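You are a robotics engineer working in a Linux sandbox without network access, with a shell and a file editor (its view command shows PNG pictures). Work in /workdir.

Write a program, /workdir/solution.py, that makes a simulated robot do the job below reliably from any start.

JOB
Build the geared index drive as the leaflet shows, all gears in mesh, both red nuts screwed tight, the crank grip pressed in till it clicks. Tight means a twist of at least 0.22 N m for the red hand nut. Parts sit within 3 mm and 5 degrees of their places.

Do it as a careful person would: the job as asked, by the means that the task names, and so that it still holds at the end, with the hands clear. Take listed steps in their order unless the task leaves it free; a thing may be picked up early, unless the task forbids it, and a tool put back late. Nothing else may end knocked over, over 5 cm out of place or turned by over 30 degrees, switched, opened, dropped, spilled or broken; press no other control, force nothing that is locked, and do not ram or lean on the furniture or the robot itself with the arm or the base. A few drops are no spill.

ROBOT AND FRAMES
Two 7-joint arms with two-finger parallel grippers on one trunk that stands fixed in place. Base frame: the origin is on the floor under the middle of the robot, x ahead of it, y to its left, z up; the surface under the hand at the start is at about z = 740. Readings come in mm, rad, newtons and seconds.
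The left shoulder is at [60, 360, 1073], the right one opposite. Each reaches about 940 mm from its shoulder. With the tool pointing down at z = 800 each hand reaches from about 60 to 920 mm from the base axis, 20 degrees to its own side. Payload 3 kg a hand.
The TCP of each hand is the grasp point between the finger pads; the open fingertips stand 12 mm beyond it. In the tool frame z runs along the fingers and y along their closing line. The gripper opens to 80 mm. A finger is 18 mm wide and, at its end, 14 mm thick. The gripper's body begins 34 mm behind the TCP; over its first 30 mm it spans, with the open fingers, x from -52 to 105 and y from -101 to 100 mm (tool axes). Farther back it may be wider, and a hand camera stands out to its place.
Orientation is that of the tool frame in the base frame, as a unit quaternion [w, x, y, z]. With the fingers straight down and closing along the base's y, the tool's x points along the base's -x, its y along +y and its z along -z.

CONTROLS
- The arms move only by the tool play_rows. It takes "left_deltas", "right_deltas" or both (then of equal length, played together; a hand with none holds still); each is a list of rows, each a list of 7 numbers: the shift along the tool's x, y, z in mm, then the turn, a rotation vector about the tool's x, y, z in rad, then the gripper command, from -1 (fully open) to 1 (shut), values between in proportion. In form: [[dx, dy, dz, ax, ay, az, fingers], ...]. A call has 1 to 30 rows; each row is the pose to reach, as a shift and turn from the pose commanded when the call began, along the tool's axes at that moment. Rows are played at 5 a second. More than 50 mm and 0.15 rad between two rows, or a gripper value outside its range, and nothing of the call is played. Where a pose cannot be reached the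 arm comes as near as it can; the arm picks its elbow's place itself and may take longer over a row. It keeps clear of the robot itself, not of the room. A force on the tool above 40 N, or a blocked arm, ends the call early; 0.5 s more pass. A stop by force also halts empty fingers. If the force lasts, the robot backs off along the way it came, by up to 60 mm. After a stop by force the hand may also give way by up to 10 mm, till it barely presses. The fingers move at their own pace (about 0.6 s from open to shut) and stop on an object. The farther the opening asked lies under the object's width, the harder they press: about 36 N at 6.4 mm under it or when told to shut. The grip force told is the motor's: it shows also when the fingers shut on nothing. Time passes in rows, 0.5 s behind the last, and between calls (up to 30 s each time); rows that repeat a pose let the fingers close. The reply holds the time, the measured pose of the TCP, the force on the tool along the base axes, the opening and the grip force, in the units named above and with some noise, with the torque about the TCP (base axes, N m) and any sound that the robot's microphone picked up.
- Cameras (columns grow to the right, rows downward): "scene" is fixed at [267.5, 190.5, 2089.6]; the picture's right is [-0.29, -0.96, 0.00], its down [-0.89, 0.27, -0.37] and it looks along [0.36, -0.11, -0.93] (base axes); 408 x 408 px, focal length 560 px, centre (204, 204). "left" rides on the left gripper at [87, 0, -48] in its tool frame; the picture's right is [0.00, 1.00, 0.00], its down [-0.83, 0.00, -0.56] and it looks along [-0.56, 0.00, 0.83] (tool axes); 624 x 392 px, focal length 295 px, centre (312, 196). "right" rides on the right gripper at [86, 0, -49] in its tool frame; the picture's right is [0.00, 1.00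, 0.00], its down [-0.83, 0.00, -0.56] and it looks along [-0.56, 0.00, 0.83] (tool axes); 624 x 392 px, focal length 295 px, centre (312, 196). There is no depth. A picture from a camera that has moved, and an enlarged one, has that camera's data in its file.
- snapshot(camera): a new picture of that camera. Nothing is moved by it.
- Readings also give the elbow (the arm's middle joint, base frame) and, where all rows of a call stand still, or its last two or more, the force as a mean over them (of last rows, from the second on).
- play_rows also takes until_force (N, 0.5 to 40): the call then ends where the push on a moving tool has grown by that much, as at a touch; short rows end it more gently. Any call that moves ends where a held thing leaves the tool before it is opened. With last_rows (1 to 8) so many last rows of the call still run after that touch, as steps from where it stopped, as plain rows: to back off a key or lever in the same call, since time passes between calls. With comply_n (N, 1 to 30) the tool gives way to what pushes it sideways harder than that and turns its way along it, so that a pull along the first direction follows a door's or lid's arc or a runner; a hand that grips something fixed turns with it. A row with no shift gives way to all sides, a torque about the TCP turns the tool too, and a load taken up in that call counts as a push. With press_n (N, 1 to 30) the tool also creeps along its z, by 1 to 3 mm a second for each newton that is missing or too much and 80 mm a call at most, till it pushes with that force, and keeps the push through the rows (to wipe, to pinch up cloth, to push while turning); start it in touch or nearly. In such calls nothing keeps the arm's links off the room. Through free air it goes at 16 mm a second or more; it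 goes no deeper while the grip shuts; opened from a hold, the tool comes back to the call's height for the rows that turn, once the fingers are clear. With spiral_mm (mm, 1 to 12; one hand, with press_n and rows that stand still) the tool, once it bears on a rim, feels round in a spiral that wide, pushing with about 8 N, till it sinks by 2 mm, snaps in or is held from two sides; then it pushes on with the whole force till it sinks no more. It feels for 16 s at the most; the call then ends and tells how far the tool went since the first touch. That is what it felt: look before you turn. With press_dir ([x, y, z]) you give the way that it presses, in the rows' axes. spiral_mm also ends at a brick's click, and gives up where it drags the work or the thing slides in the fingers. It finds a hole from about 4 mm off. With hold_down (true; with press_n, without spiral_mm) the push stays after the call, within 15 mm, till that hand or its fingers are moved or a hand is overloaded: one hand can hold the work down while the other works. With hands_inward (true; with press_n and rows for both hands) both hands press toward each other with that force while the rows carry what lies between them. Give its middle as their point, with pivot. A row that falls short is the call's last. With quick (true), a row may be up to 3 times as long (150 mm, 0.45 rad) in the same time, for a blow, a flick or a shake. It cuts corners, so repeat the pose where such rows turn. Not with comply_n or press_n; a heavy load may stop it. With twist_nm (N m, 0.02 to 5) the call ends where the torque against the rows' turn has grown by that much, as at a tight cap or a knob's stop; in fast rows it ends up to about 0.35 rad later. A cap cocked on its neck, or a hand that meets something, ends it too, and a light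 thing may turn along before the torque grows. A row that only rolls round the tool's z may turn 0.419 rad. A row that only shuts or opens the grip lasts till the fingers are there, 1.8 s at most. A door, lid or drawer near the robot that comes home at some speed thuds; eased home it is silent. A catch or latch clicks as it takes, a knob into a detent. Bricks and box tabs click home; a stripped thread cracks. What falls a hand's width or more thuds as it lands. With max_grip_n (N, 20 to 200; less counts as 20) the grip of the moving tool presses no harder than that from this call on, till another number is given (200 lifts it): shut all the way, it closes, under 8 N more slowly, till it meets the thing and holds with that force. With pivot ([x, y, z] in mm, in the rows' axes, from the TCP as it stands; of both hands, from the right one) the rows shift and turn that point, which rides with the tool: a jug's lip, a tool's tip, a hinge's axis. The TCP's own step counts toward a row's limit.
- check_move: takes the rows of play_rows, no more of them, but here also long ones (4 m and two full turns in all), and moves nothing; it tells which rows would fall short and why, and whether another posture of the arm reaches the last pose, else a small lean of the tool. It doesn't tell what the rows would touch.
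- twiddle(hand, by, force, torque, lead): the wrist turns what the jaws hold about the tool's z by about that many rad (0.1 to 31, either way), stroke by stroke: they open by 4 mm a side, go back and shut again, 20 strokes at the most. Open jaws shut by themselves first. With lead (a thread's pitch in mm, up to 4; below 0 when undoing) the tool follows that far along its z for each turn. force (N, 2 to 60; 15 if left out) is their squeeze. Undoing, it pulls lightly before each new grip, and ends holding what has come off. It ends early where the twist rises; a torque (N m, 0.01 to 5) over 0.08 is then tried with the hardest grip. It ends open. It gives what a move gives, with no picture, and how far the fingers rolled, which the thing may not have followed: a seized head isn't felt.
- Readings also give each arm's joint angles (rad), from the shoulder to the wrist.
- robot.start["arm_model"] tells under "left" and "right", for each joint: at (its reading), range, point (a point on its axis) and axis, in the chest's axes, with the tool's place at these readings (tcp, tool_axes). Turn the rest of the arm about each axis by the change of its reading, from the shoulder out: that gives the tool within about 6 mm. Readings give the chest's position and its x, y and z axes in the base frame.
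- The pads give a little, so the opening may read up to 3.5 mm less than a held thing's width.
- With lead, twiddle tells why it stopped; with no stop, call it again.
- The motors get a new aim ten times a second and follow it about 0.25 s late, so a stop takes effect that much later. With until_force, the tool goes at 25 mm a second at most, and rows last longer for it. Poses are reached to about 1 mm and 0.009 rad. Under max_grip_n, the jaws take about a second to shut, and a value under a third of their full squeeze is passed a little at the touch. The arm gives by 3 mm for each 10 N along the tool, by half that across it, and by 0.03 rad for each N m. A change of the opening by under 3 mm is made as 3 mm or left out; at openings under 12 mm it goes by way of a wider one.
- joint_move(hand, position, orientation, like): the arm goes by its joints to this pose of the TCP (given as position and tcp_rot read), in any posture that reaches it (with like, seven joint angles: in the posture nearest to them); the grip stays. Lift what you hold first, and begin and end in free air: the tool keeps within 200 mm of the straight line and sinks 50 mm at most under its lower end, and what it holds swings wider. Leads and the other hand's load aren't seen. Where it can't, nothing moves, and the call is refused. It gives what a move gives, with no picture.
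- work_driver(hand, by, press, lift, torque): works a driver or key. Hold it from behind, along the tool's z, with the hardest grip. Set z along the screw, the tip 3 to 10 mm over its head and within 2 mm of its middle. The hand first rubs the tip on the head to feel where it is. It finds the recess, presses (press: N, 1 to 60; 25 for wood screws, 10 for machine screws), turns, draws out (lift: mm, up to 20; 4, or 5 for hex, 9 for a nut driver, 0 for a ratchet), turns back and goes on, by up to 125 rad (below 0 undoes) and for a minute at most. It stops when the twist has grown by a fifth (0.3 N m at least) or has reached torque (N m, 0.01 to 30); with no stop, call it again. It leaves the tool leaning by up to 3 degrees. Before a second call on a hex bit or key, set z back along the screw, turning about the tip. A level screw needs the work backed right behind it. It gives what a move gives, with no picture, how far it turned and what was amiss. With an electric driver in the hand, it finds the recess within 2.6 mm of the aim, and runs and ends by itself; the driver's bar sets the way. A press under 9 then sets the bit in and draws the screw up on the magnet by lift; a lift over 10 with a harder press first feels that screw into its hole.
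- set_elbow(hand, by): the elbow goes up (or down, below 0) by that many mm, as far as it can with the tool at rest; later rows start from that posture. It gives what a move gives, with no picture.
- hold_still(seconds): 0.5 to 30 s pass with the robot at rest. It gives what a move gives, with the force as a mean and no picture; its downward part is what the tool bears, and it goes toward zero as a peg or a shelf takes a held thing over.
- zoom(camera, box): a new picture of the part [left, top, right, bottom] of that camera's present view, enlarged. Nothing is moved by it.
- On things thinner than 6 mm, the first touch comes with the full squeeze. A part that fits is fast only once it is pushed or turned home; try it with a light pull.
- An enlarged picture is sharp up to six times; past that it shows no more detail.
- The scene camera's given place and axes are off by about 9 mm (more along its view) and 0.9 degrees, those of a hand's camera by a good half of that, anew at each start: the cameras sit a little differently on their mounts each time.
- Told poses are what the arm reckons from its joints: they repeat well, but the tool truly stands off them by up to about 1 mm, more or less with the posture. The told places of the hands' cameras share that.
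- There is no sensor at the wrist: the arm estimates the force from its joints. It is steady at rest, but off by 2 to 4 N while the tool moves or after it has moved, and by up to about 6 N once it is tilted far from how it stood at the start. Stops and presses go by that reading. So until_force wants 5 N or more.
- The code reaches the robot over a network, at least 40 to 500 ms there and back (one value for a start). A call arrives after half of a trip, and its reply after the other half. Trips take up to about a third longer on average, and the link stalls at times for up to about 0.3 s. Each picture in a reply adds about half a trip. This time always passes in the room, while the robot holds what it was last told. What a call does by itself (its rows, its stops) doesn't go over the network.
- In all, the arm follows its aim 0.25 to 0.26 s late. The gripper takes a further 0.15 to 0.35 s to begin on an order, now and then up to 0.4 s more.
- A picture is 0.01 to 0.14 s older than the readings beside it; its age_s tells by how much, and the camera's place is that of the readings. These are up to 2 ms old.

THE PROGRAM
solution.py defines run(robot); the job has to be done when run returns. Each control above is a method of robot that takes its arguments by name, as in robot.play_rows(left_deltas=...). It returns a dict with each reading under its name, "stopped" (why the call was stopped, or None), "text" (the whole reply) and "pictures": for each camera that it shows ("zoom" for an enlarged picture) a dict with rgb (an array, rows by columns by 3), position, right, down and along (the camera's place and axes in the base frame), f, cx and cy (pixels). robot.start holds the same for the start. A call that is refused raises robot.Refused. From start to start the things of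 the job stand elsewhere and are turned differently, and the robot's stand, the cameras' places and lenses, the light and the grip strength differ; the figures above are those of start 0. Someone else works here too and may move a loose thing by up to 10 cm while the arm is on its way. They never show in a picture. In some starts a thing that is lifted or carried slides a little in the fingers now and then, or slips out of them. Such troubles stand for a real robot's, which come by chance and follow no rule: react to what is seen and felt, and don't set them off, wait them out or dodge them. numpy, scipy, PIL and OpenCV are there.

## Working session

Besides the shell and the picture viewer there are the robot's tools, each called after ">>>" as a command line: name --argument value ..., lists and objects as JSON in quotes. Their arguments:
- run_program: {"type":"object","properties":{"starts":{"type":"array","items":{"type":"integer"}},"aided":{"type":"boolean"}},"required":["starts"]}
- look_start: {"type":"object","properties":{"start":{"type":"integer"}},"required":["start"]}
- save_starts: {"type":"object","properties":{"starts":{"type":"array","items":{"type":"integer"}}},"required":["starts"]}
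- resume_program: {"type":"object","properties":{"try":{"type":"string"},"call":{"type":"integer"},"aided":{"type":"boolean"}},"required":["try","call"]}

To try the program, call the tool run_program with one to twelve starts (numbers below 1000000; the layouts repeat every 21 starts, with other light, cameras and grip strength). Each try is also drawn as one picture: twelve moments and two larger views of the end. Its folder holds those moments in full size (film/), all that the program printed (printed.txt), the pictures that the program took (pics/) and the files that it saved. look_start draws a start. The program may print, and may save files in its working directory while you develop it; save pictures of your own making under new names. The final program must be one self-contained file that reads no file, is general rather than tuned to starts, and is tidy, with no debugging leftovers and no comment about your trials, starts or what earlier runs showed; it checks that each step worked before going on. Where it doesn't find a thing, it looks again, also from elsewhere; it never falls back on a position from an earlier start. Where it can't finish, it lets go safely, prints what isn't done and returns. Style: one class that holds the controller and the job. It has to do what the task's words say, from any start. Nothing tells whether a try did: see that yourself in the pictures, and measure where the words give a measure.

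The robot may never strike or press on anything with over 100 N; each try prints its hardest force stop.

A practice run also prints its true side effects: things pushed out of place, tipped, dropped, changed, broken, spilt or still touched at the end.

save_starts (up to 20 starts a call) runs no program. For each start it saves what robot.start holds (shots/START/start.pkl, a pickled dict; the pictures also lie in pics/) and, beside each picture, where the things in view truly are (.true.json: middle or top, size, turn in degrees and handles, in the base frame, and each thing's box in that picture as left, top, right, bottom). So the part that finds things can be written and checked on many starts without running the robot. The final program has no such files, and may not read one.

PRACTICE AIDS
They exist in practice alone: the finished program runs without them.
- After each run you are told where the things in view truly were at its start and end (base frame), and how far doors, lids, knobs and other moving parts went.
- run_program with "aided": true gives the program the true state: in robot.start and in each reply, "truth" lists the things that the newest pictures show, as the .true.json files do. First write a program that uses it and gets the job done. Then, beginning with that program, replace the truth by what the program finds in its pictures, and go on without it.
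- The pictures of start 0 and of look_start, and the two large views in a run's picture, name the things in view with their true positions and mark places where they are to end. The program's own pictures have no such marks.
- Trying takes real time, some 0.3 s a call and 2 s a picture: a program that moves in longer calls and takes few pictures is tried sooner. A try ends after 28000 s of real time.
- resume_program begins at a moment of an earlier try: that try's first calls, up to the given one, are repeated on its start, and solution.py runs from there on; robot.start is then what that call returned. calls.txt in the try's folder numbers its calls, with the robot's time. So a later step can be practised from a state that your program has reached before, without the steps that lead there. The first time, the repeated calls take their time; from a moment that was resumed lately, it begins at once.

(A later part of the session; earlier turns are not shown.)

View /workdir/pics/leaf.png

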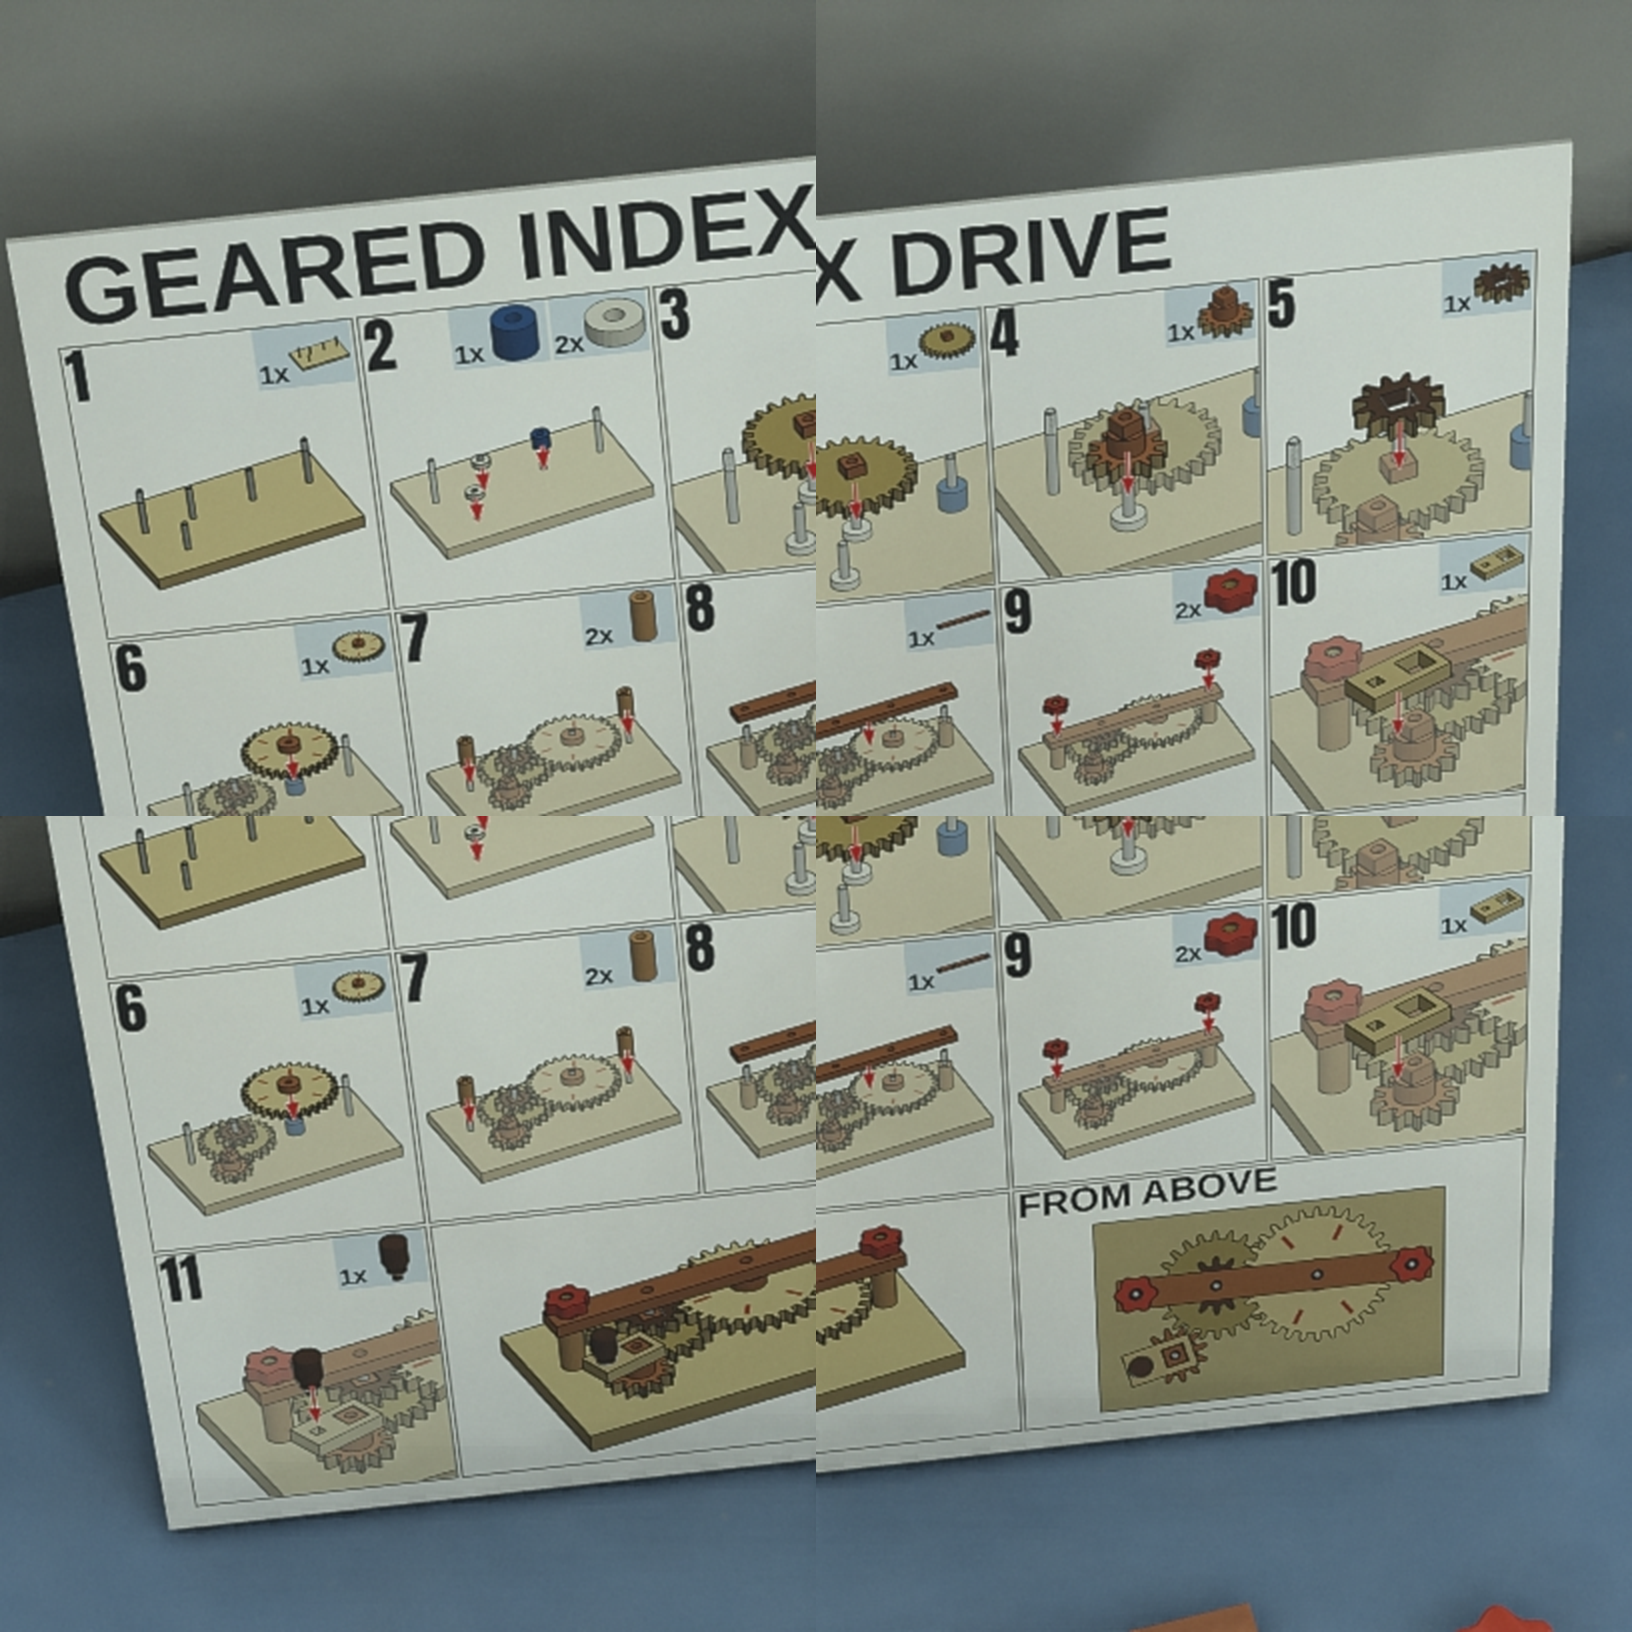

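View /workdir/pics/scenes.png

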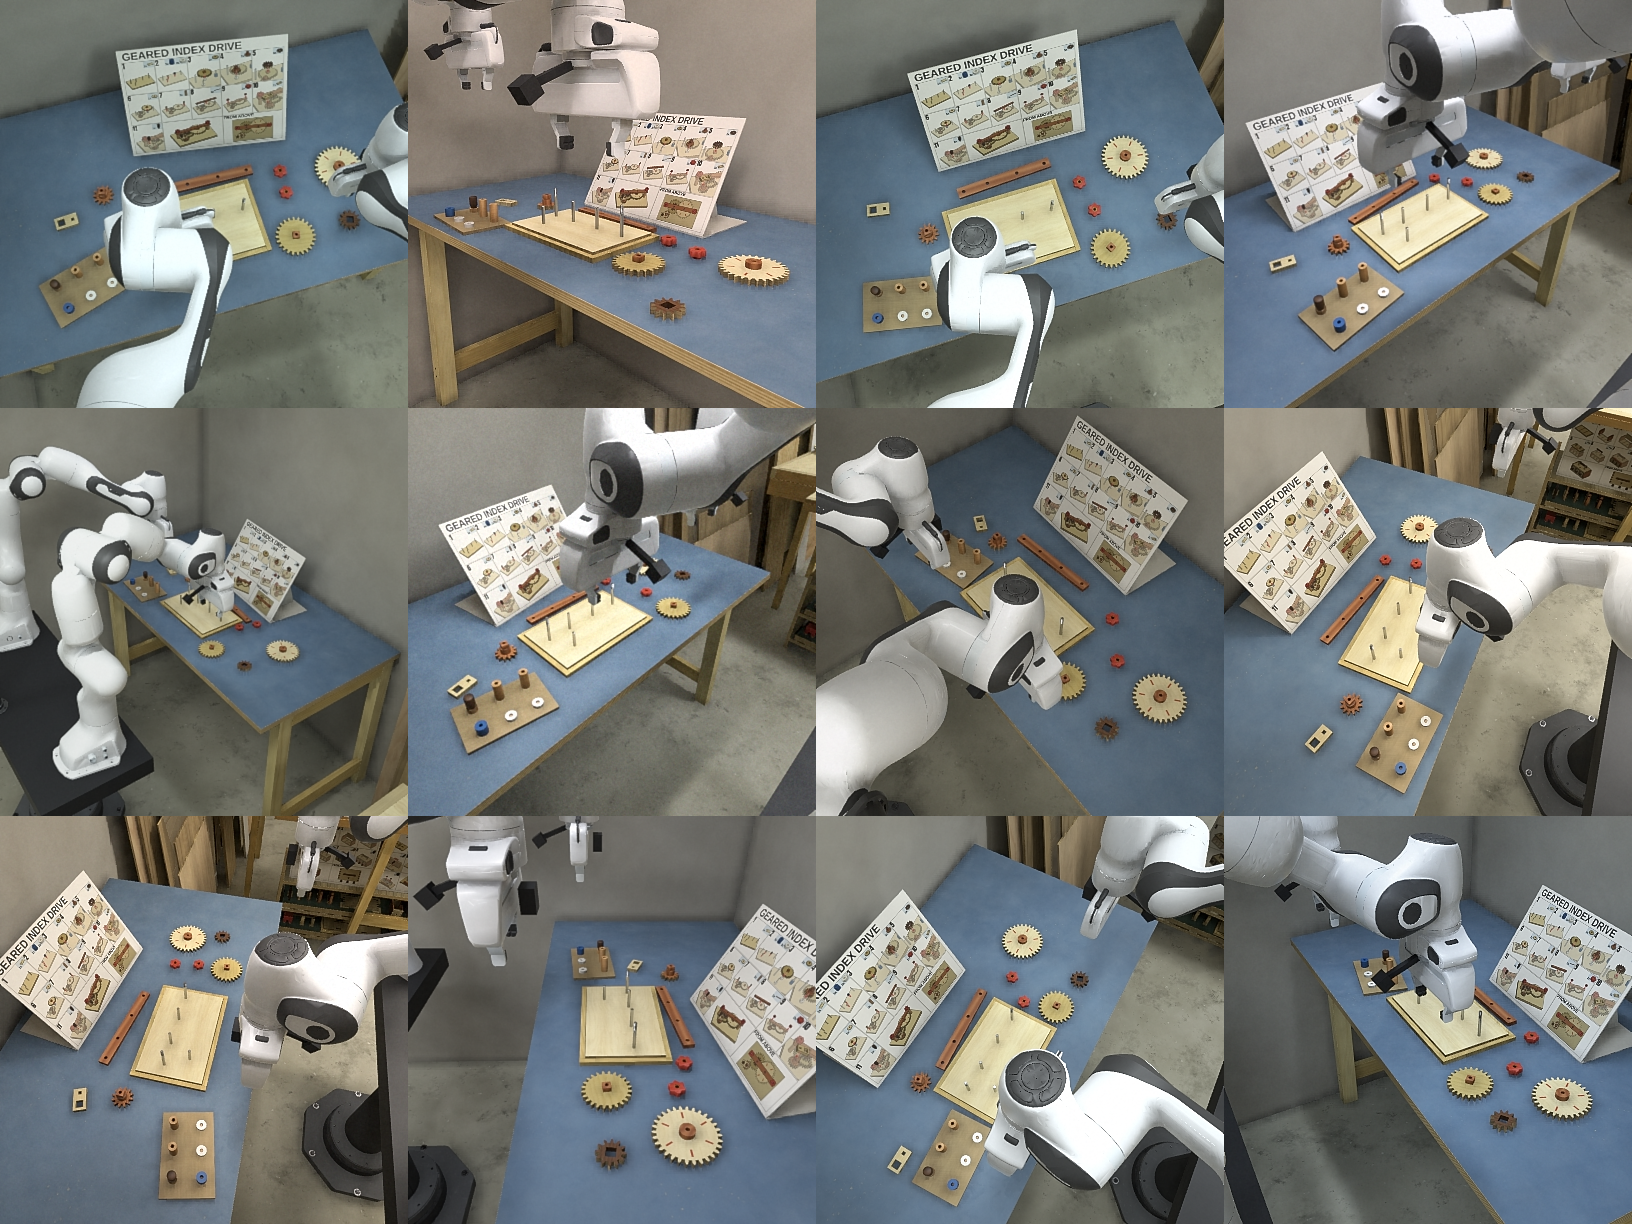

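```bash
cd /workdir; python3 -c "
import pickle,json,glob
import numpy as np
np.set_printoptions(suppress=True,linewidth=200)
for i in range(12):
    s=pickle.load(open(f'shots/{i}/start.pkl','rb'))
    T={}
    for c in ['scene','left','right']:
        for t in json.load(open(f'shots/{i}/pics/000_{c}.true.json'))['things']:
            T[(t['name'],tuple(t['centre']))]=t
    print(i,s['left_position'],s['left_tcp_rot'],s['right_position'],s['right_tcp_rot'],s['chest position'],{k:(p['f'],p['rgb'].shape) for k,p in s['pictures'].items()})
    print('   ',' | '.join(f\"{k[0][-10:]} {int(t['centre'][0])},{int(t['centre'][1])},{int(t['foot_top_z'][0])} {int(t['yaw'])}\" for k,t in sorted(T.items())))
    for h in ['left','right']:
        p=s['pictures'][h]
        print('   ',h,np.round(np.array(p['position'])-s[h+'_position'],1),p['along'])
"
python3 -c "
from PIL import Image
ims=[Image.open(f'shots/{i}/pics/000_{c}.png') for i in range(1,7) for c in ('right','left')]
o=Image.new('RGB',(624*3,392*4))
for i,m in enumerate(ims): o.paste(m,((i%3)*624,(i//3)*392))
o.save('pics/hands.png')
"
```

```text
0 [603.9, 179.1, 1089.2] [0.0, 0.0, 1.0, 0.0] [630.8, -279.0, 1023.2] [0.0, 0.0, 1.0, 0.0] [-0.2, -0.1, 1072.9] {'scene': (560.5, (408, 408, 3)), 'right': (295.0, (392, 624, 3)), 'left': (295.0, (392, 624, 3))}
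    ech pillar 700,397,749 -73 | ech pillar 717,339,749 -73 | rry bridge 861,22,740 -91 | crank arm 848,401,740 -87 | crank gear 895,293,740 -98 | crank grip 683,454,750 -73 | drive base 730,70,740 -90 | index gear 796,-334,740 -88 | iddle gear 644,-158,740 -103 | peg board 668,390,740 -73 | d hand nut 765,-174,740 -60 | d hand nut 828,-178,740 -69 | ite spacer 637,378,749 -73 | ite spacer 655,321,749 -73 | lue spacer 620,436,749 -73 | nut pinion 648,-308,740 -109
    left [-88.   -0.1  47.7] [ 0.5613 -0.     -0.8276]
    right [-86.7   0.1  48.6] [ 0.5613 -0.0001 -0.8277]
1 [605.2, 281.2, 1080.9] [0.0, 0.0, 1.0, 0.0] [452.0, -275.2, 1006.0] [0.0, 0.0, 1.0, 0.0] [0.1, 0.1, 1072.8] {'scene': (459.2, (408, 408, 3)), 'right': (295.0, (392, 624, 3)), 'left': (295.0, (392, 624, 3))}
    ech pillar 628,276,749 -95 | ech pillar 633,336,749 -95 | rry bridge 864,87,740 -91 | crank arm 761,431,740 -73 | crank gear 823,317,740 -86 | crank grip 638,396,750 -95 | drive base 730,70,740 -90 | index gear 811,-330,740 -109 | iddle gear 680,-161,740 -79 | peg board 601,341,740 -95 | d hand nut 801,-211,740 -72 | d hand nut 819,-124,740 -72 | ite spacer 563,281,749 -95 | ite spacer 568,341,749 -95 | lue spacer 573,401,749 -95 | nut pinion 575,-316,740 -94
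    left [-85.2   0.4  48.3] [ 0.5637 -0.0015 -0.8259]
    right [-85.2   0.4  48.4] [ 0.563  -0.002  -0.8264]
2 [577.8, 162.5, 1053.8] [0.0, 0.001, 1.0, 0.0] [595.8, -303.2, 1046.9] [0.0, 0.001, 1.0, 0.0] [-0.1, 0.0, 1072.9] {'scene': (560.5, (408, 408, 3)), 'right': (295.0, (392, 624, 3)), 'left': (295.0, (392, 624, 3))}
    ech pillar 652,317,749 -102 | ech pillar 664,376,749 -102 | rry bridge 877,42,740 -87 | crank arm 891,386,740 -100 | crank gear 787,275,740 -81 | crank grip 676,434,750 -102 | drive base 730,70,740 -90 | index gear 836,-289,740 -101 | iddle gear 608,-163,740 -63 | peg board 632,385,740 -102 | d hand nut 717,-158,740 -79 | d hand nut 802,-146,740 -128 | ite spacer 588,330,749 -102 | ite spacer 600,389,749 -102 | lue spacer 612,448,749 -102 | nut pinion 636,-332,740 -84
    left [-85.8  -0.5  48.9] [ 0.5614  0.0005 -0.8275]
    right [-85.8  -0.6  48.4] [ 0.5615  0.0006 -0.8274]
3 [533.3, 238.8, 1082.4] [0.001, 0.0, 1.0, 0.0] [592.5, -338.0, 1070.8] [0.0, 0.001, 1.0, 0.0] [-0.1, -0.1, 1073.0] {'scene': (402.1, (408, 408, 3)), 'right': (295.0, (392, 624, 3)), 'left': (295.0, (392, 624, 3))}
    ech pillar 652,361,749 -83 | ech pillar 659,301,749 -83 | rry bridge 877,82,740 -82 | crank arm 832,421,740 -104 | crank gear 795,288,740 -106 | crank grip 645,421,750 -83 | drive base 730,70,740 -90 | index gear 847,-305,740 -79 | iddle gear 685,-179,740 -91 | peg board 619,360,740 -83 | d hand nut 781,-158,740 -91 | d hand nut 864,-97,740 -93 | ite spacer 587,353,749 -83 | ite spacer 594,294,749 -83 | lue spacer 580,413,749 -83 | nut pinion 684,-321,740 -97
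    left [-86.5  -0.7  48.1] [ 0.5647 -0.0001 -0.8253]
    right [-86.8  -0.5  48.3] [ 0.5629 -0.0003 -0.8266]
4 [638.8, 244.1, 1035.6] [0.001, 0.0, 1.0, 0.0] [543.7, -259.9, 1021.6] [0.0, 0.0, 1.0, 0.0] [0.0, -0.0, 1073.0] {'scene': (560.5, (408, 408, 3)), 'right': (295.0, (392, 624, 3)), 'left': (295.0, (392, 624, 3))}
    ech pillar 663,304,749 -94 | ech pillar 668,364,749 -94 | rry bridge 865,24,740 -96 | crank arm 815,427,740 -104 | crank gear 847,312,740 -63 | crank grip 672,424,750 -94 | drive base 730,70,740 -90 | index gear 834,-332,740 -63 | iddle gear 619,-166,740 -48 | peg board 635,369,740 -94 | d hand nut 792,-119,740 -78 | d hand nut 861,-144,740 -102 | ite spacer 598,309,749 -94 | ite spacer 603,369,749 -94 | lue spacer 607,428,749 -94 | nut pinion 661,-315,740 -78
    left [-85.9   0.3  48.4] [ 0.5639 -0.001  -0.8258]
    right [-85.    0.5  48.6] [ 0.5622 -0.0005 -0.827 ]
5 [512.0, 189.3, 1027.8] [0.0, 0.001, 1.0, 0.0] [615.2, -252.5, 1008.6] [0.001, 0.001, 1.0, -0.001] [-0.1, 0.0, 1072.8] {'scene': (359.4, (408, 408, 3)), 'right': (295.0, (392, 624, 3)), 'left': (295.0, (392, 624, 3))}
    ech pillar 670,312,749 -101 | ech pillar 681,371,749 -101 | rry bridge 868,36,740 -90 | crank arm 771,413,740 -78 | crank gear 799,283,740 -101 | crank grip 692,430,750 -101 | drive base 730,70,740 -90 | index gear 845,-309,740 -85 | iddle gear 618,-171,740 -53 | peg board 650,379,740 -101 | d hand nut 725,-175,740 -74 | d hand nut 865,-134,740 -60 | ite spacer 606,324,749 -101 | ite spacer 617,383,749 -101 | lue spacer 628,442,749 -101 | nut pinion 713,-351,740 -43
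    left [-85.2   0.1  48.4] [ 0.5625 -0.0007 -0.8268]
    right [-85.4   0.5  48.6] [ 0.5635 -0.0006 -0.8261]
6 [538.3, 202.9, 1006.8] [0.0, 0.0, 1.0, -0.001] [512.2, -182.3, 994.2] [0.001, 0.002, 1.0, 0.001] [-0.1, 0.2, 1072.9] {'scene': (541.5, (408, 408, 3)), 'right': (295.0, (392, 624, 3)), 'left': (295.0, (392, 624, 3))}
    ech pillar 719,346,749 -79 | ech pillar 731,287,749 -79 | rry bridge 896,157,740 -85 | crank arm 826,405,740 -116 | crank gear 820,312,740 -88 | crank grip 707,404,750 -79 | drive base 730,70,740 -90 | index gear 818,-328,740 -111 | iddle gear 673,-153,740 -99 | peg board 687,342,740 -79 | d hand nut 810,-194,740 -122 | d hand nut 888,-95,740 -68 | ite spacer 655,333,749 -79 | ite spacer 667,274,749 -79 | lue spacer 644,392,749 -79 | nut pinion 668,-305,740 -69
    left [-86.2  -0.6  48.4] [ 0.5617 -0.0016 -0.8274]
    right [-86.6  -0.4  48.3] [ 0.5633 -0.0012 -0.8263]
7 [567.5, 165.8, 987.2] [0.0, 0.001, 1.0, 0.0] [599.1, -336.7, 1050.8] [0.0, 0.001, 1.0, 0.0] [-0.1, 0.1, 1072.9] {'scene': (380.4, (408, 408, 3)), 'right': (295.0, (392, 624, 3)), 'left': (295.0, (392, 624, 3))}
    ech pillar 629,274,749 -94 | ech pillar 633,334,749 -94 | rry bridge 880,57,740 -99 | crank arm 777,411,740 -104 | crank gear 748,309,740 -107 | crank grip 637,394,750 -94 | drive base 730,70,740 -90 | index gear 833,-307,740 -87 | iddle gear 679,-174,740 -76 | peg board 601,339,740 -94 | d hand nut 781,-160,740 -87 | d hand nut 874,-136,740 -94 | ite spacer 564,279,749 -94 | ite spacer 568,339,749 -94 | lue spacer 573,399,749 -94 | nut pinion 604,-296,740 -110
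    left [-86.1   0.5  48.4] [ 0.5618 -0.0001 -0.8273]
    right [-86.4   0.8  48.9] [ 0.5623  0.0001 -0.8269]
8 [525.8, 224.8, 991.3] [0.0, 0.0, 1.0, 0.0] [483.1, -266.3, 1057.9] [0.0, 0.001, 1.0, 0.001] [0.0, -0.1, 1073.0] {'scene': (360.7, (408, 408, 3)), 'right': (295.0, (392, 624, 3)), 'left': (295.0, (392, 624, 3))}
    ech pillar 666,391,749 -77 | ech pillar 680,333,749 -77 | rry bridge 896,81,740 -98 | crank arm 932,321,740 -69 | crank gear 829,291,740 -89 | crank grip 652,450,750 -77 | drive base 730,70,740 -90 | index gear 810,-310,740 -86 | iddle gear 653,-199,740 -82 | peg board 634,386,740 -77 | d hand nut 744,-195,740 -89 | d hand nut 820,-181,740 -83 | ite spacer 603,376,749 -77 | ite spacer 617,318,749 -77 | lue spacer 589,435,749 -77 | nut pinion 696,-347,740 -85
    left [-86.1   0.5  47.9] [ 0.5636  0.0003 -0.826 ]
    right [-86.3   0.7  48.5] [ 0.5642  0.0008 -0.8256]
9 [631.1, 253.4, 1065.1] [0.0, 0.0, 1.0, 0.0] [531.8, -189.3, 1086.3] [-0.002, -0.001, 1.0, 0.0] [-0.1, -0.0, 1073.1] {'scene': (391.4, (408, 408, 3)), 'right': (295.0, (392, 624, 3)), 'left': (295.0, (392, 624, 3))}
    ech pillar 687,383,749 -85 | ech pillar 692,323,749 -85 | rry bridge 866,97,740 -83 | crank arm 788,356,740 -114 | crank gear 888,295,740 -72 | crank grip 682,443,750 -85 | drive base 730,70,740 -90 | index gear 826,-282,740 -89 | iddle gear 684,-169,740 -83 | peg board 654,383,740 -85 | d hand nut 827,-172,740 -85 | d hand nut 856,-96,740 -72 | ite spacer 622,378,749 -85 | ite spacer 627,318,749 -85 | lue spacer 617,437,749 -85 | nut pinion 687,-317,740 -97
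    left [-85.5   0.2  48.6] [ 0.5621 -0.0005 -0.8271]
    right [-85.5   0.   49. ] [ 0.5602 -0.0001 -0.8284]
10 [560.8, 221.7, 1060.1] [0.0, 0.0, 1.0, 0.0] [627.9, -250.9, 1065.3] [0.0, 0.0, 1.0, -0.001] [0.1, -0.0, 1073.1] {'scene': (390.1, (408, 408, 3)), 'right': (295.0, (392, 624, 3)), 'left': (295.0, (392, 624, 3))}
    ech pillar 730,337,749 -87 | ech pillar 733,277,749 -87 | rry bridge 863,38,740 -85 | crank arm 808,411,740 -90 | crank gear 875,225,740 -64 | crank grip 726,397,750 -87 | drive base 730,70,740 -90 | index gear 855,-301,740 -83 | iddle gear 660,-148,740 -90 | peg board 697,338,740 -87 | d hand nut 749,-116,740 -76 | d hand nut 818,-171,740 -105 | ite spacer 665,334,749 -87 | ite spacer 668,274,749 -87 | lue spacer 661,394,749 -87 | nut pinion 640,-265,740 -72
    left [-86.6   0.1  48.6] [ 0.5617  0.0023 -0.8274]
    right [-86.5   0.4  48.4] [ 0.5618  0.0015 -0.8272]
11 [481.8, 207.8, 1037.4] [0.0, 0.001, 1.0, 0.0] [514.4, -241.6, 1039.1] [0.0, 0.0, 1.0, 0.0] [0.0, -0.1, 1072.9] {'scene': (560.5, (408, 408, 3)), 'right': (295.0, (392, 624, 3)), 'left': (295.0, (392, 624, 3))}
    ech pillar 683,290,749 -103 | ech pillar 697,348,749 -103 | rry bridge 862,100,740 -90 | crank arm 849,396,740 -70 | crank gear 841,310,740 -59 | crank grip 711,407,750 -103 | drive base 730,70,740 -90 | index gear 791,-312,740 -85 | iddle gear 644,-178,740 -50 | peg board 666,358,740 -103 | d hand nut 757,-187,740 -106 | d hand nut 863,-109,740 -101 | ite spacer 620,305,749 -103 | ite spacer 634,363,749 -103 | lue spacer 648,422,749 -103 | nut pinion 643,-309,740 -53
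    left [-85.5  -0.1  48.3] [ 0.5633  0.0004 -0.8263]
    right [-85.1   0.2  48.3] [ 0.5626  0.0012 -0.8268]
```

View /workdir/pics/hands.png

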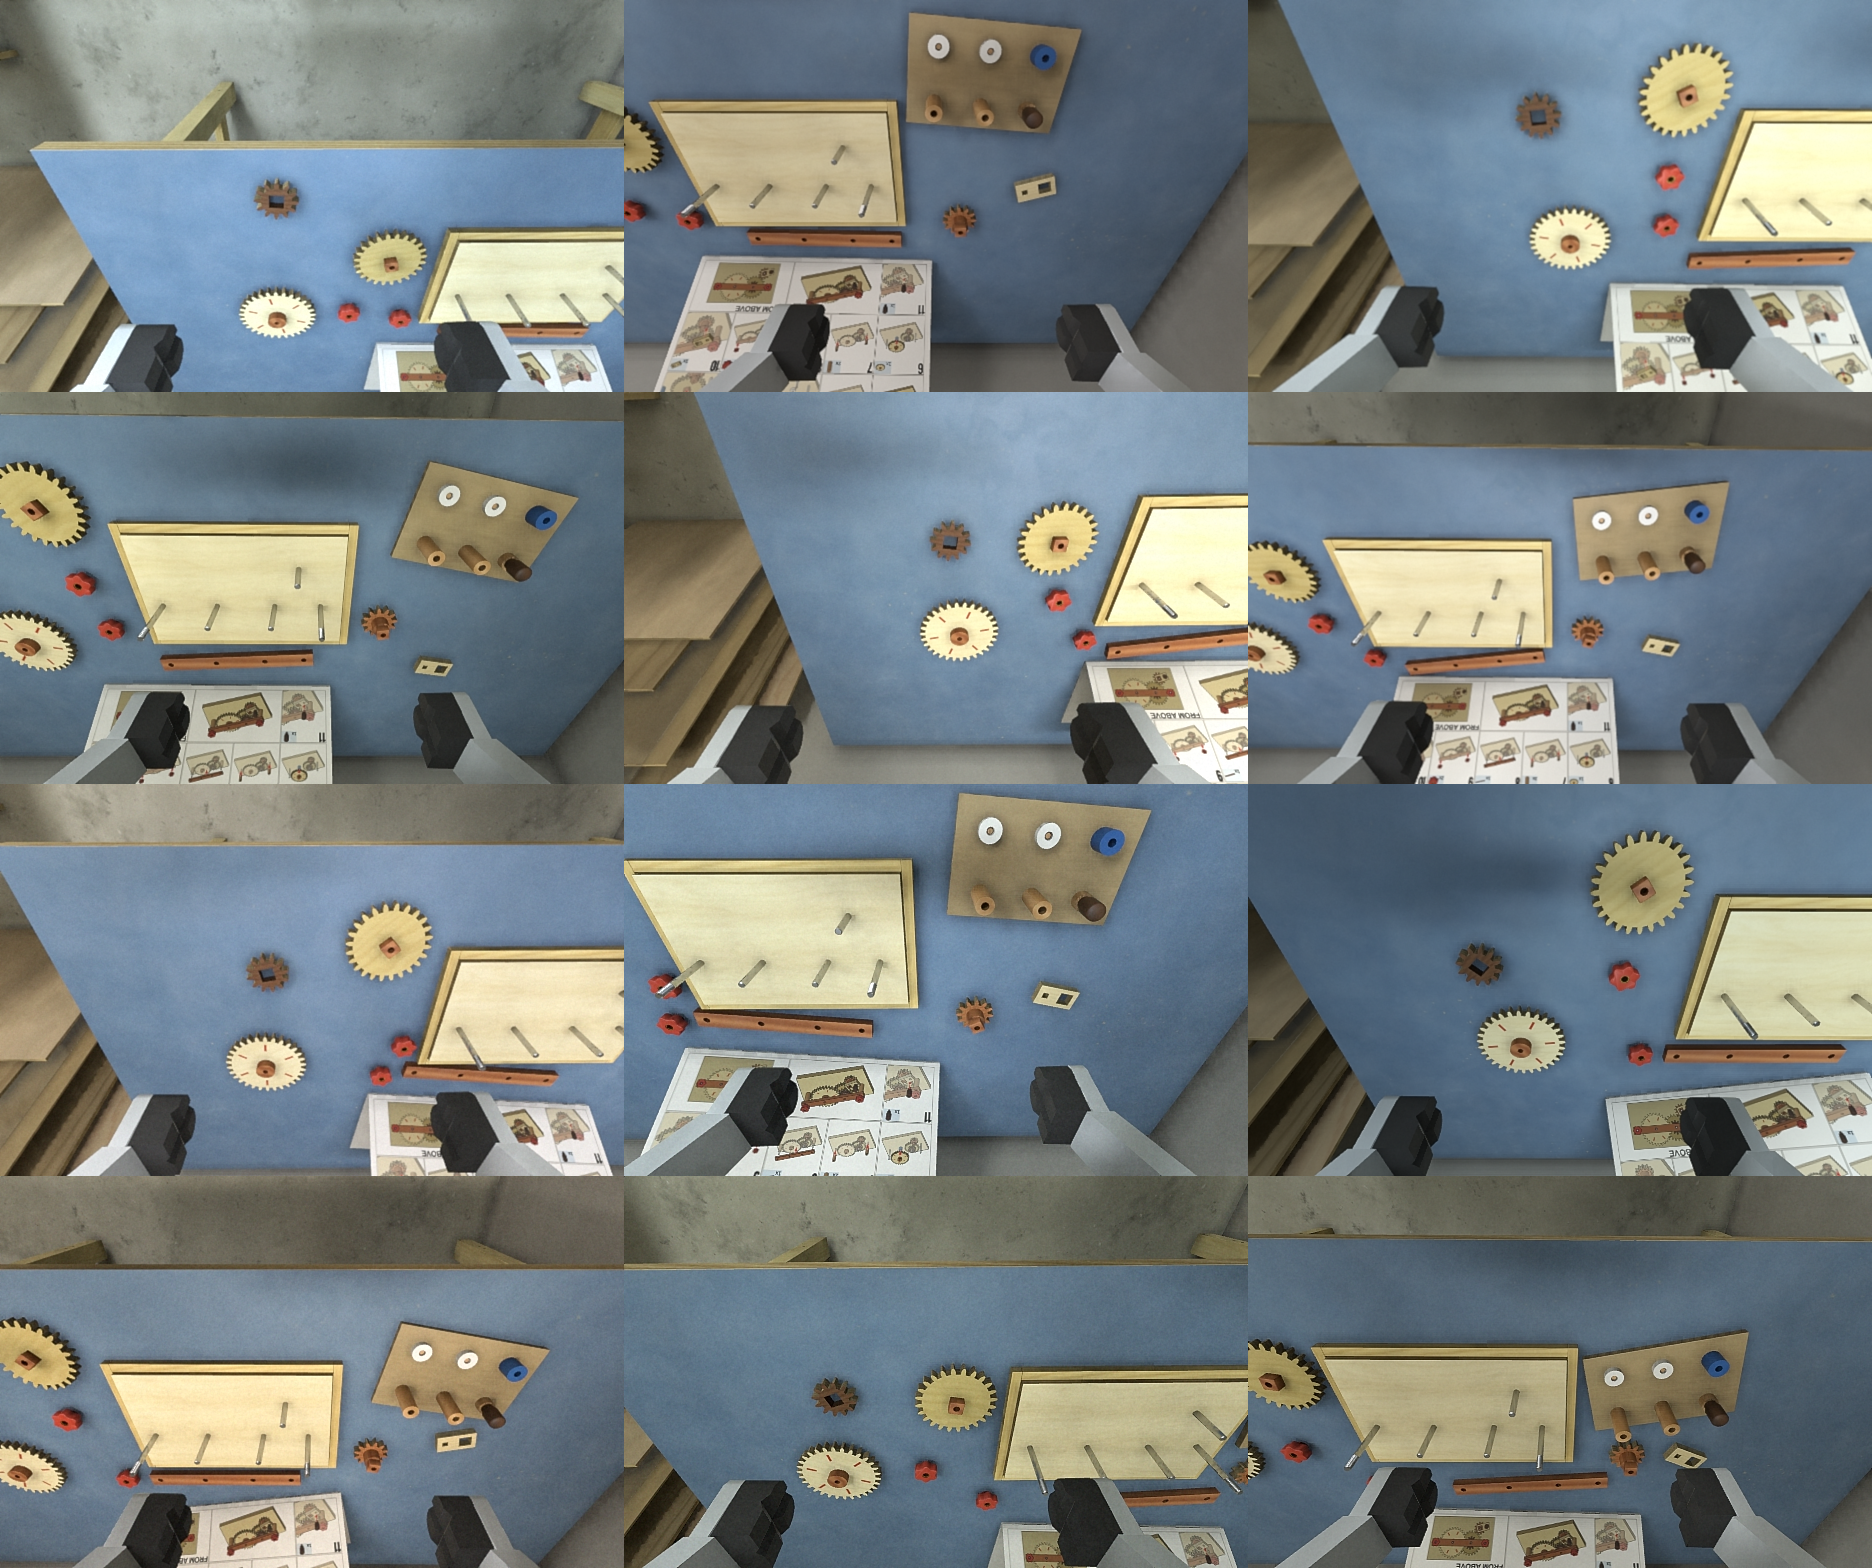

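```bash
cd /workdir; cat > solution.py <<'EOF'
import numpy as np, time, pickle
from scipy.spatial.transform import Rotation as Rot
np.set_printoptions(suppress=True,precision=3,linewidth=200)
def quat(q): return Rot.from_quat([q[1],q[2],q[3],q[0]]).as_matrix()
DOWN=np.diag([-1.,1,-1])
def ori(yaw=0,tilt=0):
    return Rot.from_euler('z',yaw,degrees=True).as_matrix()@Rot.from_euler('y',-tilt,degrees=True).as_matrix()@DOWN
class C:
    def __init__(s,robot):
        s.r=robot; s.st=dict(robot.start); s.g={'left':-1,'right':-1}; s.log=[]
    def pose(s,h): return np.array(s.st[h+'_position']),quat(s.st[h+'_tcp_rot'])
    def rows(s,h,p,R,step=45):
        p0,R0=s.pose(h); d=R0.T@(np.array(p)-p0); w=Rot.from_matrix(R0.T@R).as_rotvec()
        n=int(max(1,np.ceil(np.linalg.norm(d)/step),np.ceil(np.linalg.norm(w)/0.14)))
        return [[*(d*k/n),*(w*k/n),s.g[h]] for k in range(1,n+1)]
    def go(s,h,p,R,**kw):
        rows=s.rows(h,p,R)
        t=time.time()
        r=s.r.play_rows(**{h+'_deltas':rows[:30]},**kw); s.st.update(r)
        p1,R1=s.pose(h)
        print('go',h,p,'err',p1-p,Rot.from_matrix(R1@R.T).as_rotvec(),r['stopped'],list(r.get('pictures',{}).keys()),'rt',round(time.time()-t,2),r['clock'],r[h+'_joint angles'])
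        return r
    def zoom(s,h,box):
        return s.r.zoom(camera=h,box=box)
def run(robot):
    c=C(robot)
    r=c.go('left',[700,100,900],ori()); print(r['text'])
    r=c.go('left',[700,100,900],ori())
    r=c.go('left',[700,100,900],ori())
    t=time.time();r=robot.snapshot(camera='left'); print(r['text'],r.keys(),time.time()-t)
    for (x,y,z,yaw,tilt) in [(840,360,760,0,0),(850,360,760,0,0),(860,360,760,0,0),(900,360,760,0,20),(915,360,760,0,20),(930,360,760,0,30),(940,360,760,0,40),(765,35,800,0,0),(765,-20,820,0,0),(765,-47,820,0,0)]:
        p0,R0=c.pose('left'); R=ori(yaw,tilt)
        d=R0.T@(np.array([x,y,z])-p0); w=Rot.from_matrix(R0.T@R).as_rotvec()
        r=robot.check_move(left_deltas=[[*d,*w,-1]])
        print((x,y,z,yaw,tilt),r['text'], [k for k in r if k not in c.st])
    for b in ([0,0,312,196],[312,0,624,196],[0,150,312,346],[312,150,624,346]):
        c.zoom('left',b)
    r=c.go('right',[680,-230,880],ori())
    r=robot.snapshot(camera='right')
    for b in ([0,0,312,196],[312,0,624,196],[0,150,312,346],[312,150,624,346]):
        c.zoom('right',b)
    r=c.go('left',[720,360,880],ori())
    r=robot.snapshot(camera='left')
    for b in ([156,0,468,196],[156,150,468,346]):
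        c.zoom('left',b)
EOF
```

```text
(no output)
```

>>> run_program --starts '[0]'

```text
start 0: the program ran to its end; ended at 14 s after 28 calls; force stops 0; side effects: none; picture: runs/003_start0/film.png
truly, at the start (base frame, mm): short white spacer middle [655.0, 321.0, 753.0], turned -73.0 degrees; short white spacer middle [637.0, 378.0, 753.0], turned -73.0 degrees; tall blue spacer middle [620.0, 436.0, 759.0], turned -73.0 degrees; middle gear middle [644.0, -158.0, 752.0], turned -103.0 degrees; crank gear middle [895.0, 293.0, 760.0], turned -98.0 degrees; walnut pinion middle [648.0, -308.0, 746.0], turned -109.0 degrees; marked index gear middle [796.0, -334.0, 752.0], turned -88.0 degrees; beech pillar middle [717.0, 339.0, 771.0], turned -73.0 degrees; beech pillar middle [700.0, 397.0, 771.0], turned -73.0 degrees; cherry bridge middle [861.0, 22.0, 746.0], turned -91.0 degrees; crank arm middle [848.0, 401.0, 746.0], turned -87.0 degrees; red hand nut middle [765.0, -174.0, 749.0], turned -60.0 degrees; red hand nut middle [828.0, -178.0, 749.0], turned -69.0 degrees; crank grip middle [683.0, 454.0, 771.0], turned -73.0 degrees; drive base middle [730.0, 70.0, 785.0], turned -90.0 degrees; peg board middle [668.0, 390.0, 751.0], turned -73.0 degrees
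truly, at the end (base frame, mm): short white spacer middle [655.0, 321.0, 753.0], turned -73.0 degrees; short white spacer middle [637.0, 378.0, 753.0], turned -73.0 degrees; middle gear middle [644.0, -158.0, 752.0], turned -103.0 degrees; crank gear middle [895.0, 293.0, 760.0], turned -98.0 degrees; walnut pinion middle [648.0, -308.0, 746.0], turned -109.0 degrees; marked index gear middle [796.0, -334.0, 752.0], turned -88.0 degrees; beech pillar middle [717.0, 339.0, 771.0], turned -73.0 degrees; beech pillar middle [700.0, 397.0, 771.0], turned -73.0 degrees; cherry bridge middle [861.0, 22.0, 746.0], turned -91.0 degrees; crank arm middle [848.0, 401.0, 746.0], turned -87.0 degrees; red hand nut middle [765.0, -174.0, 749.0], turned -60.0 degrees; red hand nut middle [828.0, -178.0, 749.0], turned -69.0 degrees; crank grip middle [683.0, 454.0, 771.0], turned -73.0 degrees; peg board middle [668.0, 390.0, 751.0], turned -73.0 degrees; drive base middle [730.0, 70.0, 785.0], turned -90.0 degrees; drive leaflet middle [1048.0, -34.0, 873.0], turned -99.0 degrees
go left [700, 100, 900] err [-0.1  0.   0.4] [0.    0.002 0.   ] None [] rt 1.08 1.8 [0.295, 0.627, 0.108, 1.618, -0.08, 0.904, 0.433]
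clock: 1.8
left_position: [699.9, 100.0, 900.4]
left_tcp_rot: [-0.001, 0.0, 1.0, 0.0]
left_contact_force: [0.3, 0.5, 0.7]
left_moment: [-0.13, 0.0, -0.03]
left_gripper_width: 80.0
left_finger_force: 0.2
left_joint angles: [0.295, 0.627, 0.108, 1.618, -0.08, 0.904, 0.433]
left_elbow: [298.1, 278.0, 1281.0]
right_position: [630.4, -279.0, 1023.6]
right_tcp_rot: [0.0, 0.0, 1.0, 0.0]
right_contact_force: [0.6, 0.4, 0.6]
right_moment: [-0.03, 0.02, 0.06]
right_gripper_width: 80.0
right_finger_force: 0.0
right_joint angles: [0.096, 0.133, 0.045, 2.028, -0.007, 0.981, 0.145]
right_elbow: [183.1, -343.9, 1375.0]
left joints allow a turn about the tool's z of: [4.538, -2.094]
chest position: [-0.5, -0.1, 1072.9]
chest axes: [[1.0, -0.0001, 0.0003], [0.0001, 1.0, 0.0], [-0.0003, 0.0, 1.0]]
go left [700, 100, 900] err [-0.4  0.2 -0.4] [0. 0. 0.] None [] rt 0.5 2.8 [0.295, 0.625, 0.108, 1.623, -0.08, 0.899, 0.433]
go left [700, 100, 900] err [ 0.4  0.  -0.2] [0. 0. 0.] None [] rt 0.6 3.7 [0.295, 0.627, 0.108, 1.618, -0.08, 0.902, 0.433]
taken dict_keys(['stopped', 'text', 'taken', 'pictures']) 0.9277231693267822
(840, 360, 760, 0, 0) every row is in reach ['every row is in reach']
(850, 360, 760, 0, 0) every row is in reach ['every row is in reach']
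(860, 360, 760, 0, 0) every row is in reach ['every row is in reach']
(900, 360, 760, 0, 20) every row is in reach ['every row is in reach']
(915, 360, 760, 0, 20) every row is in reach ['every row is in reach']
(930, 360, 760, 0, 30) every row is in reach ['every row is in reach']
(940, 360, 760, 0, 40) every row is in reach ['every row is in reach']
(765, 35, 800, 0, 0) every row is in reach ['every row is in reach']
(765, -20, 820, 0, 0) every row is in reach ['every row is in reach']
(765, -47, 820, 0, 0) left hand would fall short: row 1 (row 1: the arm is stretched; short by 10.0 mm and 0.0 rad; no clear posture reaches the last pose from here; it does with the tool turned by [0.0, -0.524, 0.0] rad about the base axes) ['left hand would fall short']
go right [680, -230, 880] err [-0.1  0.3  0.2] [-0.002  0.002  0.   ] None [] rt 0.91 9.5 [0.152, 0.499, 0.059, 1.892, -0.042, 0.756, 0.234]
go left [720, 360, 880] err [-0.4 -0.6 -0.4] [-0.004  0.002 -0.002] None [] rt 1.26 13.3 [-0.037, 0.567, 0.04, 1.777, -0.026, 0.799, 0.014]
```

```bash
cd /workdir; d=$(ls -d runs/* | tail -1); cat $d/printed.txt | cut -c1-600; ls $d/pics; cat $d/calls.txt
```

```text
go left [700, 100, 900] err [-0.1  0.   0.4] [0.    0.002 0.   ] None [] rt 1.08 1.8 [0.295, 0.627, 0.108, 1.618, -0.08, 0.904, 0.433]
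clock: 1.8
left_position: [699.9, 100.0, 900.4]
left_tcp_rot: [-0.001, 0.0, 1.0, 0.0]
left_contact_force: [0.3, 0.5, 0.7]
left_moment: [-0.13, 0.0, -0.03]
left_gripper_width: 80.0
left_finger_force: 0.2
left_joint angles: [0.295, 0.627, 0.108, 1.618, -0.08, 0.904, 0.433]
left_elbow: [298.1, 278.0, 1281.0]
right_position: [630.4, -279.0, 1023.6]
right_tcp_rot: [0.0, 0.0, 1.0, 0.0]
right_contact_force: [0.6, 0.4, 0.6]
right_moment: [-0.03, 0.02, 0.06]
right_gripper_width: 80.0
right_finger_force: 0.0
right_joint angles: [0.096, 0.133, 0.045, 2.028, -0.007, 0.981, 0.145]
right_elbow: [183.1, -343.9, 1375.0]
left joints allow a turn about the tool's z of: [4.538, -2.094]
chest position: [-0.5, -0.1, 1072.9]
chest axes: [[1.0, -0.0001, 0.0003], [0.0001, 1.0, 0.0], [-0.0003, 0.0, 1.0]]
go left [700, 100, 900] err [-0.4  0.2 -0.4] [0. 0. 0.] None [] rt 0.5 2.8 [0.295, 0.625, 0.108, 1.623, -0.08, 0.899, 0.433]
go left [700, 100, 900] err [ 0.4  0.  -0.2] [0. 0. 0.] None [] rt 0.6 3.7 [0.295, 0.627, 0.108, 1.618, -0.08, 0.902, 0.433]
taken dict_keys(['stopped', 'text', 'taken', 'pictures']) 0.9277231693267822
(840, 360, 760, 0, 0) every row is in reach ['every row is in reach']
(850, 360, 760, 0, 0) every row is in reach ['every row is in reach']
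(860, 360, 760, 0, 0) every row is in reach ['every row is in reach']
(900, 360, 760, 0, 20) every row is in reach ['every row is in reach']
(915, 360, 760, 0, 20) every row is in reach ['every row is in reach']
(930, 360, 760, 0, 30) every row is in reach ['every row is in reach']
(940, 360, 760, 0, 40) every row is in reach ['every row is in reach']
(765, 35, 800, 0, 0) every row is in reach ['every row is in reach']
(765, -20, 820, 0, 0) every row is in reach ['every row is in reach']
(765, -47, 820, 0, 0) left hand would fall short: row 1 (row 1: the arm is stretched; short by 10.0 mm and 0.0 rad; no clear posture reaches the last pose from here; it does with the tool turned by [0.0, -0.524, 0.0] rad about the base axes) ['left hand would fall short']
go right [680, -230, 880] err [-0.1  0.3  0.2] [-0.002  0.002  0.   ] None [] rt 0.91 9.5 [0.152, 0.499, 0.059, 1.892, -0.042, 0.756, 0.234]
go left [720, 360, 880] err [-0.4 -0.6 -0.4] [-0.004  0.002 -0.002] None [] rt 1.26 13.3 [-0.037, 0.567, 0.04, 1.777, -0.026, 0.799, 0.014]
000_left.json
000_left.png
000_right.json
000_right.png
000_scene.json
000_scene.png
004_left.json
004_left.png
016_zoom.json
016_zoom.png
017_zoom.json
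017_zoom.png
018_zoom.json
018_zoom.png
019_zoom.json
019_zoom.png
021_right.json
021_right.png
022_zoom.json
022_zoom.png
023_zoom.json
023_zoom.png
025_zoom.json
025_zoom.png
026_zoom.json
026_zoom.png
028_left.json
028_left.png
029_zoom.json
029_zoom.png
030_zoom.json
030_zoom.png
1 1.8 s play_rows
2 2.8 s play_rows
3 3.7 s play_rows
4 3.9 s snapshot
5 4.2 s check_move
6 4.5 s check_move
7 4.7 s check_move
8 5.0 s check_move
9 5.4 s check_move
10 5.7 s check_move
11 5.9 s check_move
12 6.1 s check_move
13 6.4 s check_move
14 6.6 s check_move
15 6.8 s zoom
16 7.2 s zoom
17 7.5 s zoom
18 7.9 s zoom
19 9.5 s play_rows
20 9.8 s snapshot
21 10.1 s zoom
22 10.5 s zoom
23 10.8 s zoom
24 11.2 s zoom
25 13.3 s play_rows
26 13.5 s snapshot
27 13.9 s zoom
28 14.2 s zoom
```

```bash
cd /workdir; cat > mont.py <<'EOF'
import sys
from PIL import Image, ImageDraw
out=sys.argv[1]; cols=int(sys.argv[2]); sc=float(sys.argv[3]); fs=sys.argv[4:]
ims=[Image.open(f).convert('RGB') for f in fs]
ims=[m.resize((int(m.width*sc),int(m.height*sc)),Image.LANCZOS) if sc!=1 else m for m in ims]
w=max(m.width for m in ims);h=max(m.height for m in ims)
o=Image.new('RGB',(w*cols,h*((len(ims)+cols-1)//cols)))
for i,m in enumerate(ims):
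    ImageDraw.Draw(m).text((3,3),fs[i].split('/')[-1],fill=(255,255,0))
    o.paste(m,((i%cols)*w,(i//cols)*h))
o.save(out)
EOF
d=runs/003_start0/pics; python3 mont.py pics/a.png 3 1 $d/004_left.png $d/016_zoom.png $d/017_zoom.png $d/018_zoom.png $d/019_zoom.png $d/021_right.png $d/023_zoom.png $d/022_zoom.png $d/025_zoom.png $d/026_zoom.png $d/029_zoom.png $d/030_zoom.png; cat $d/016_zoom.json
```

```text
{"position": [612.4, 99.8, 947.5], "right": [-0.0007, 1.0, -0.0006], "down": [0.8275, 0.0009, 0.5614], "along": [0.5614, -0.0001, -0.8275], "f": 590.1, "cx": 624.0, "cy": 392.0, "age_s": 0.107}
```

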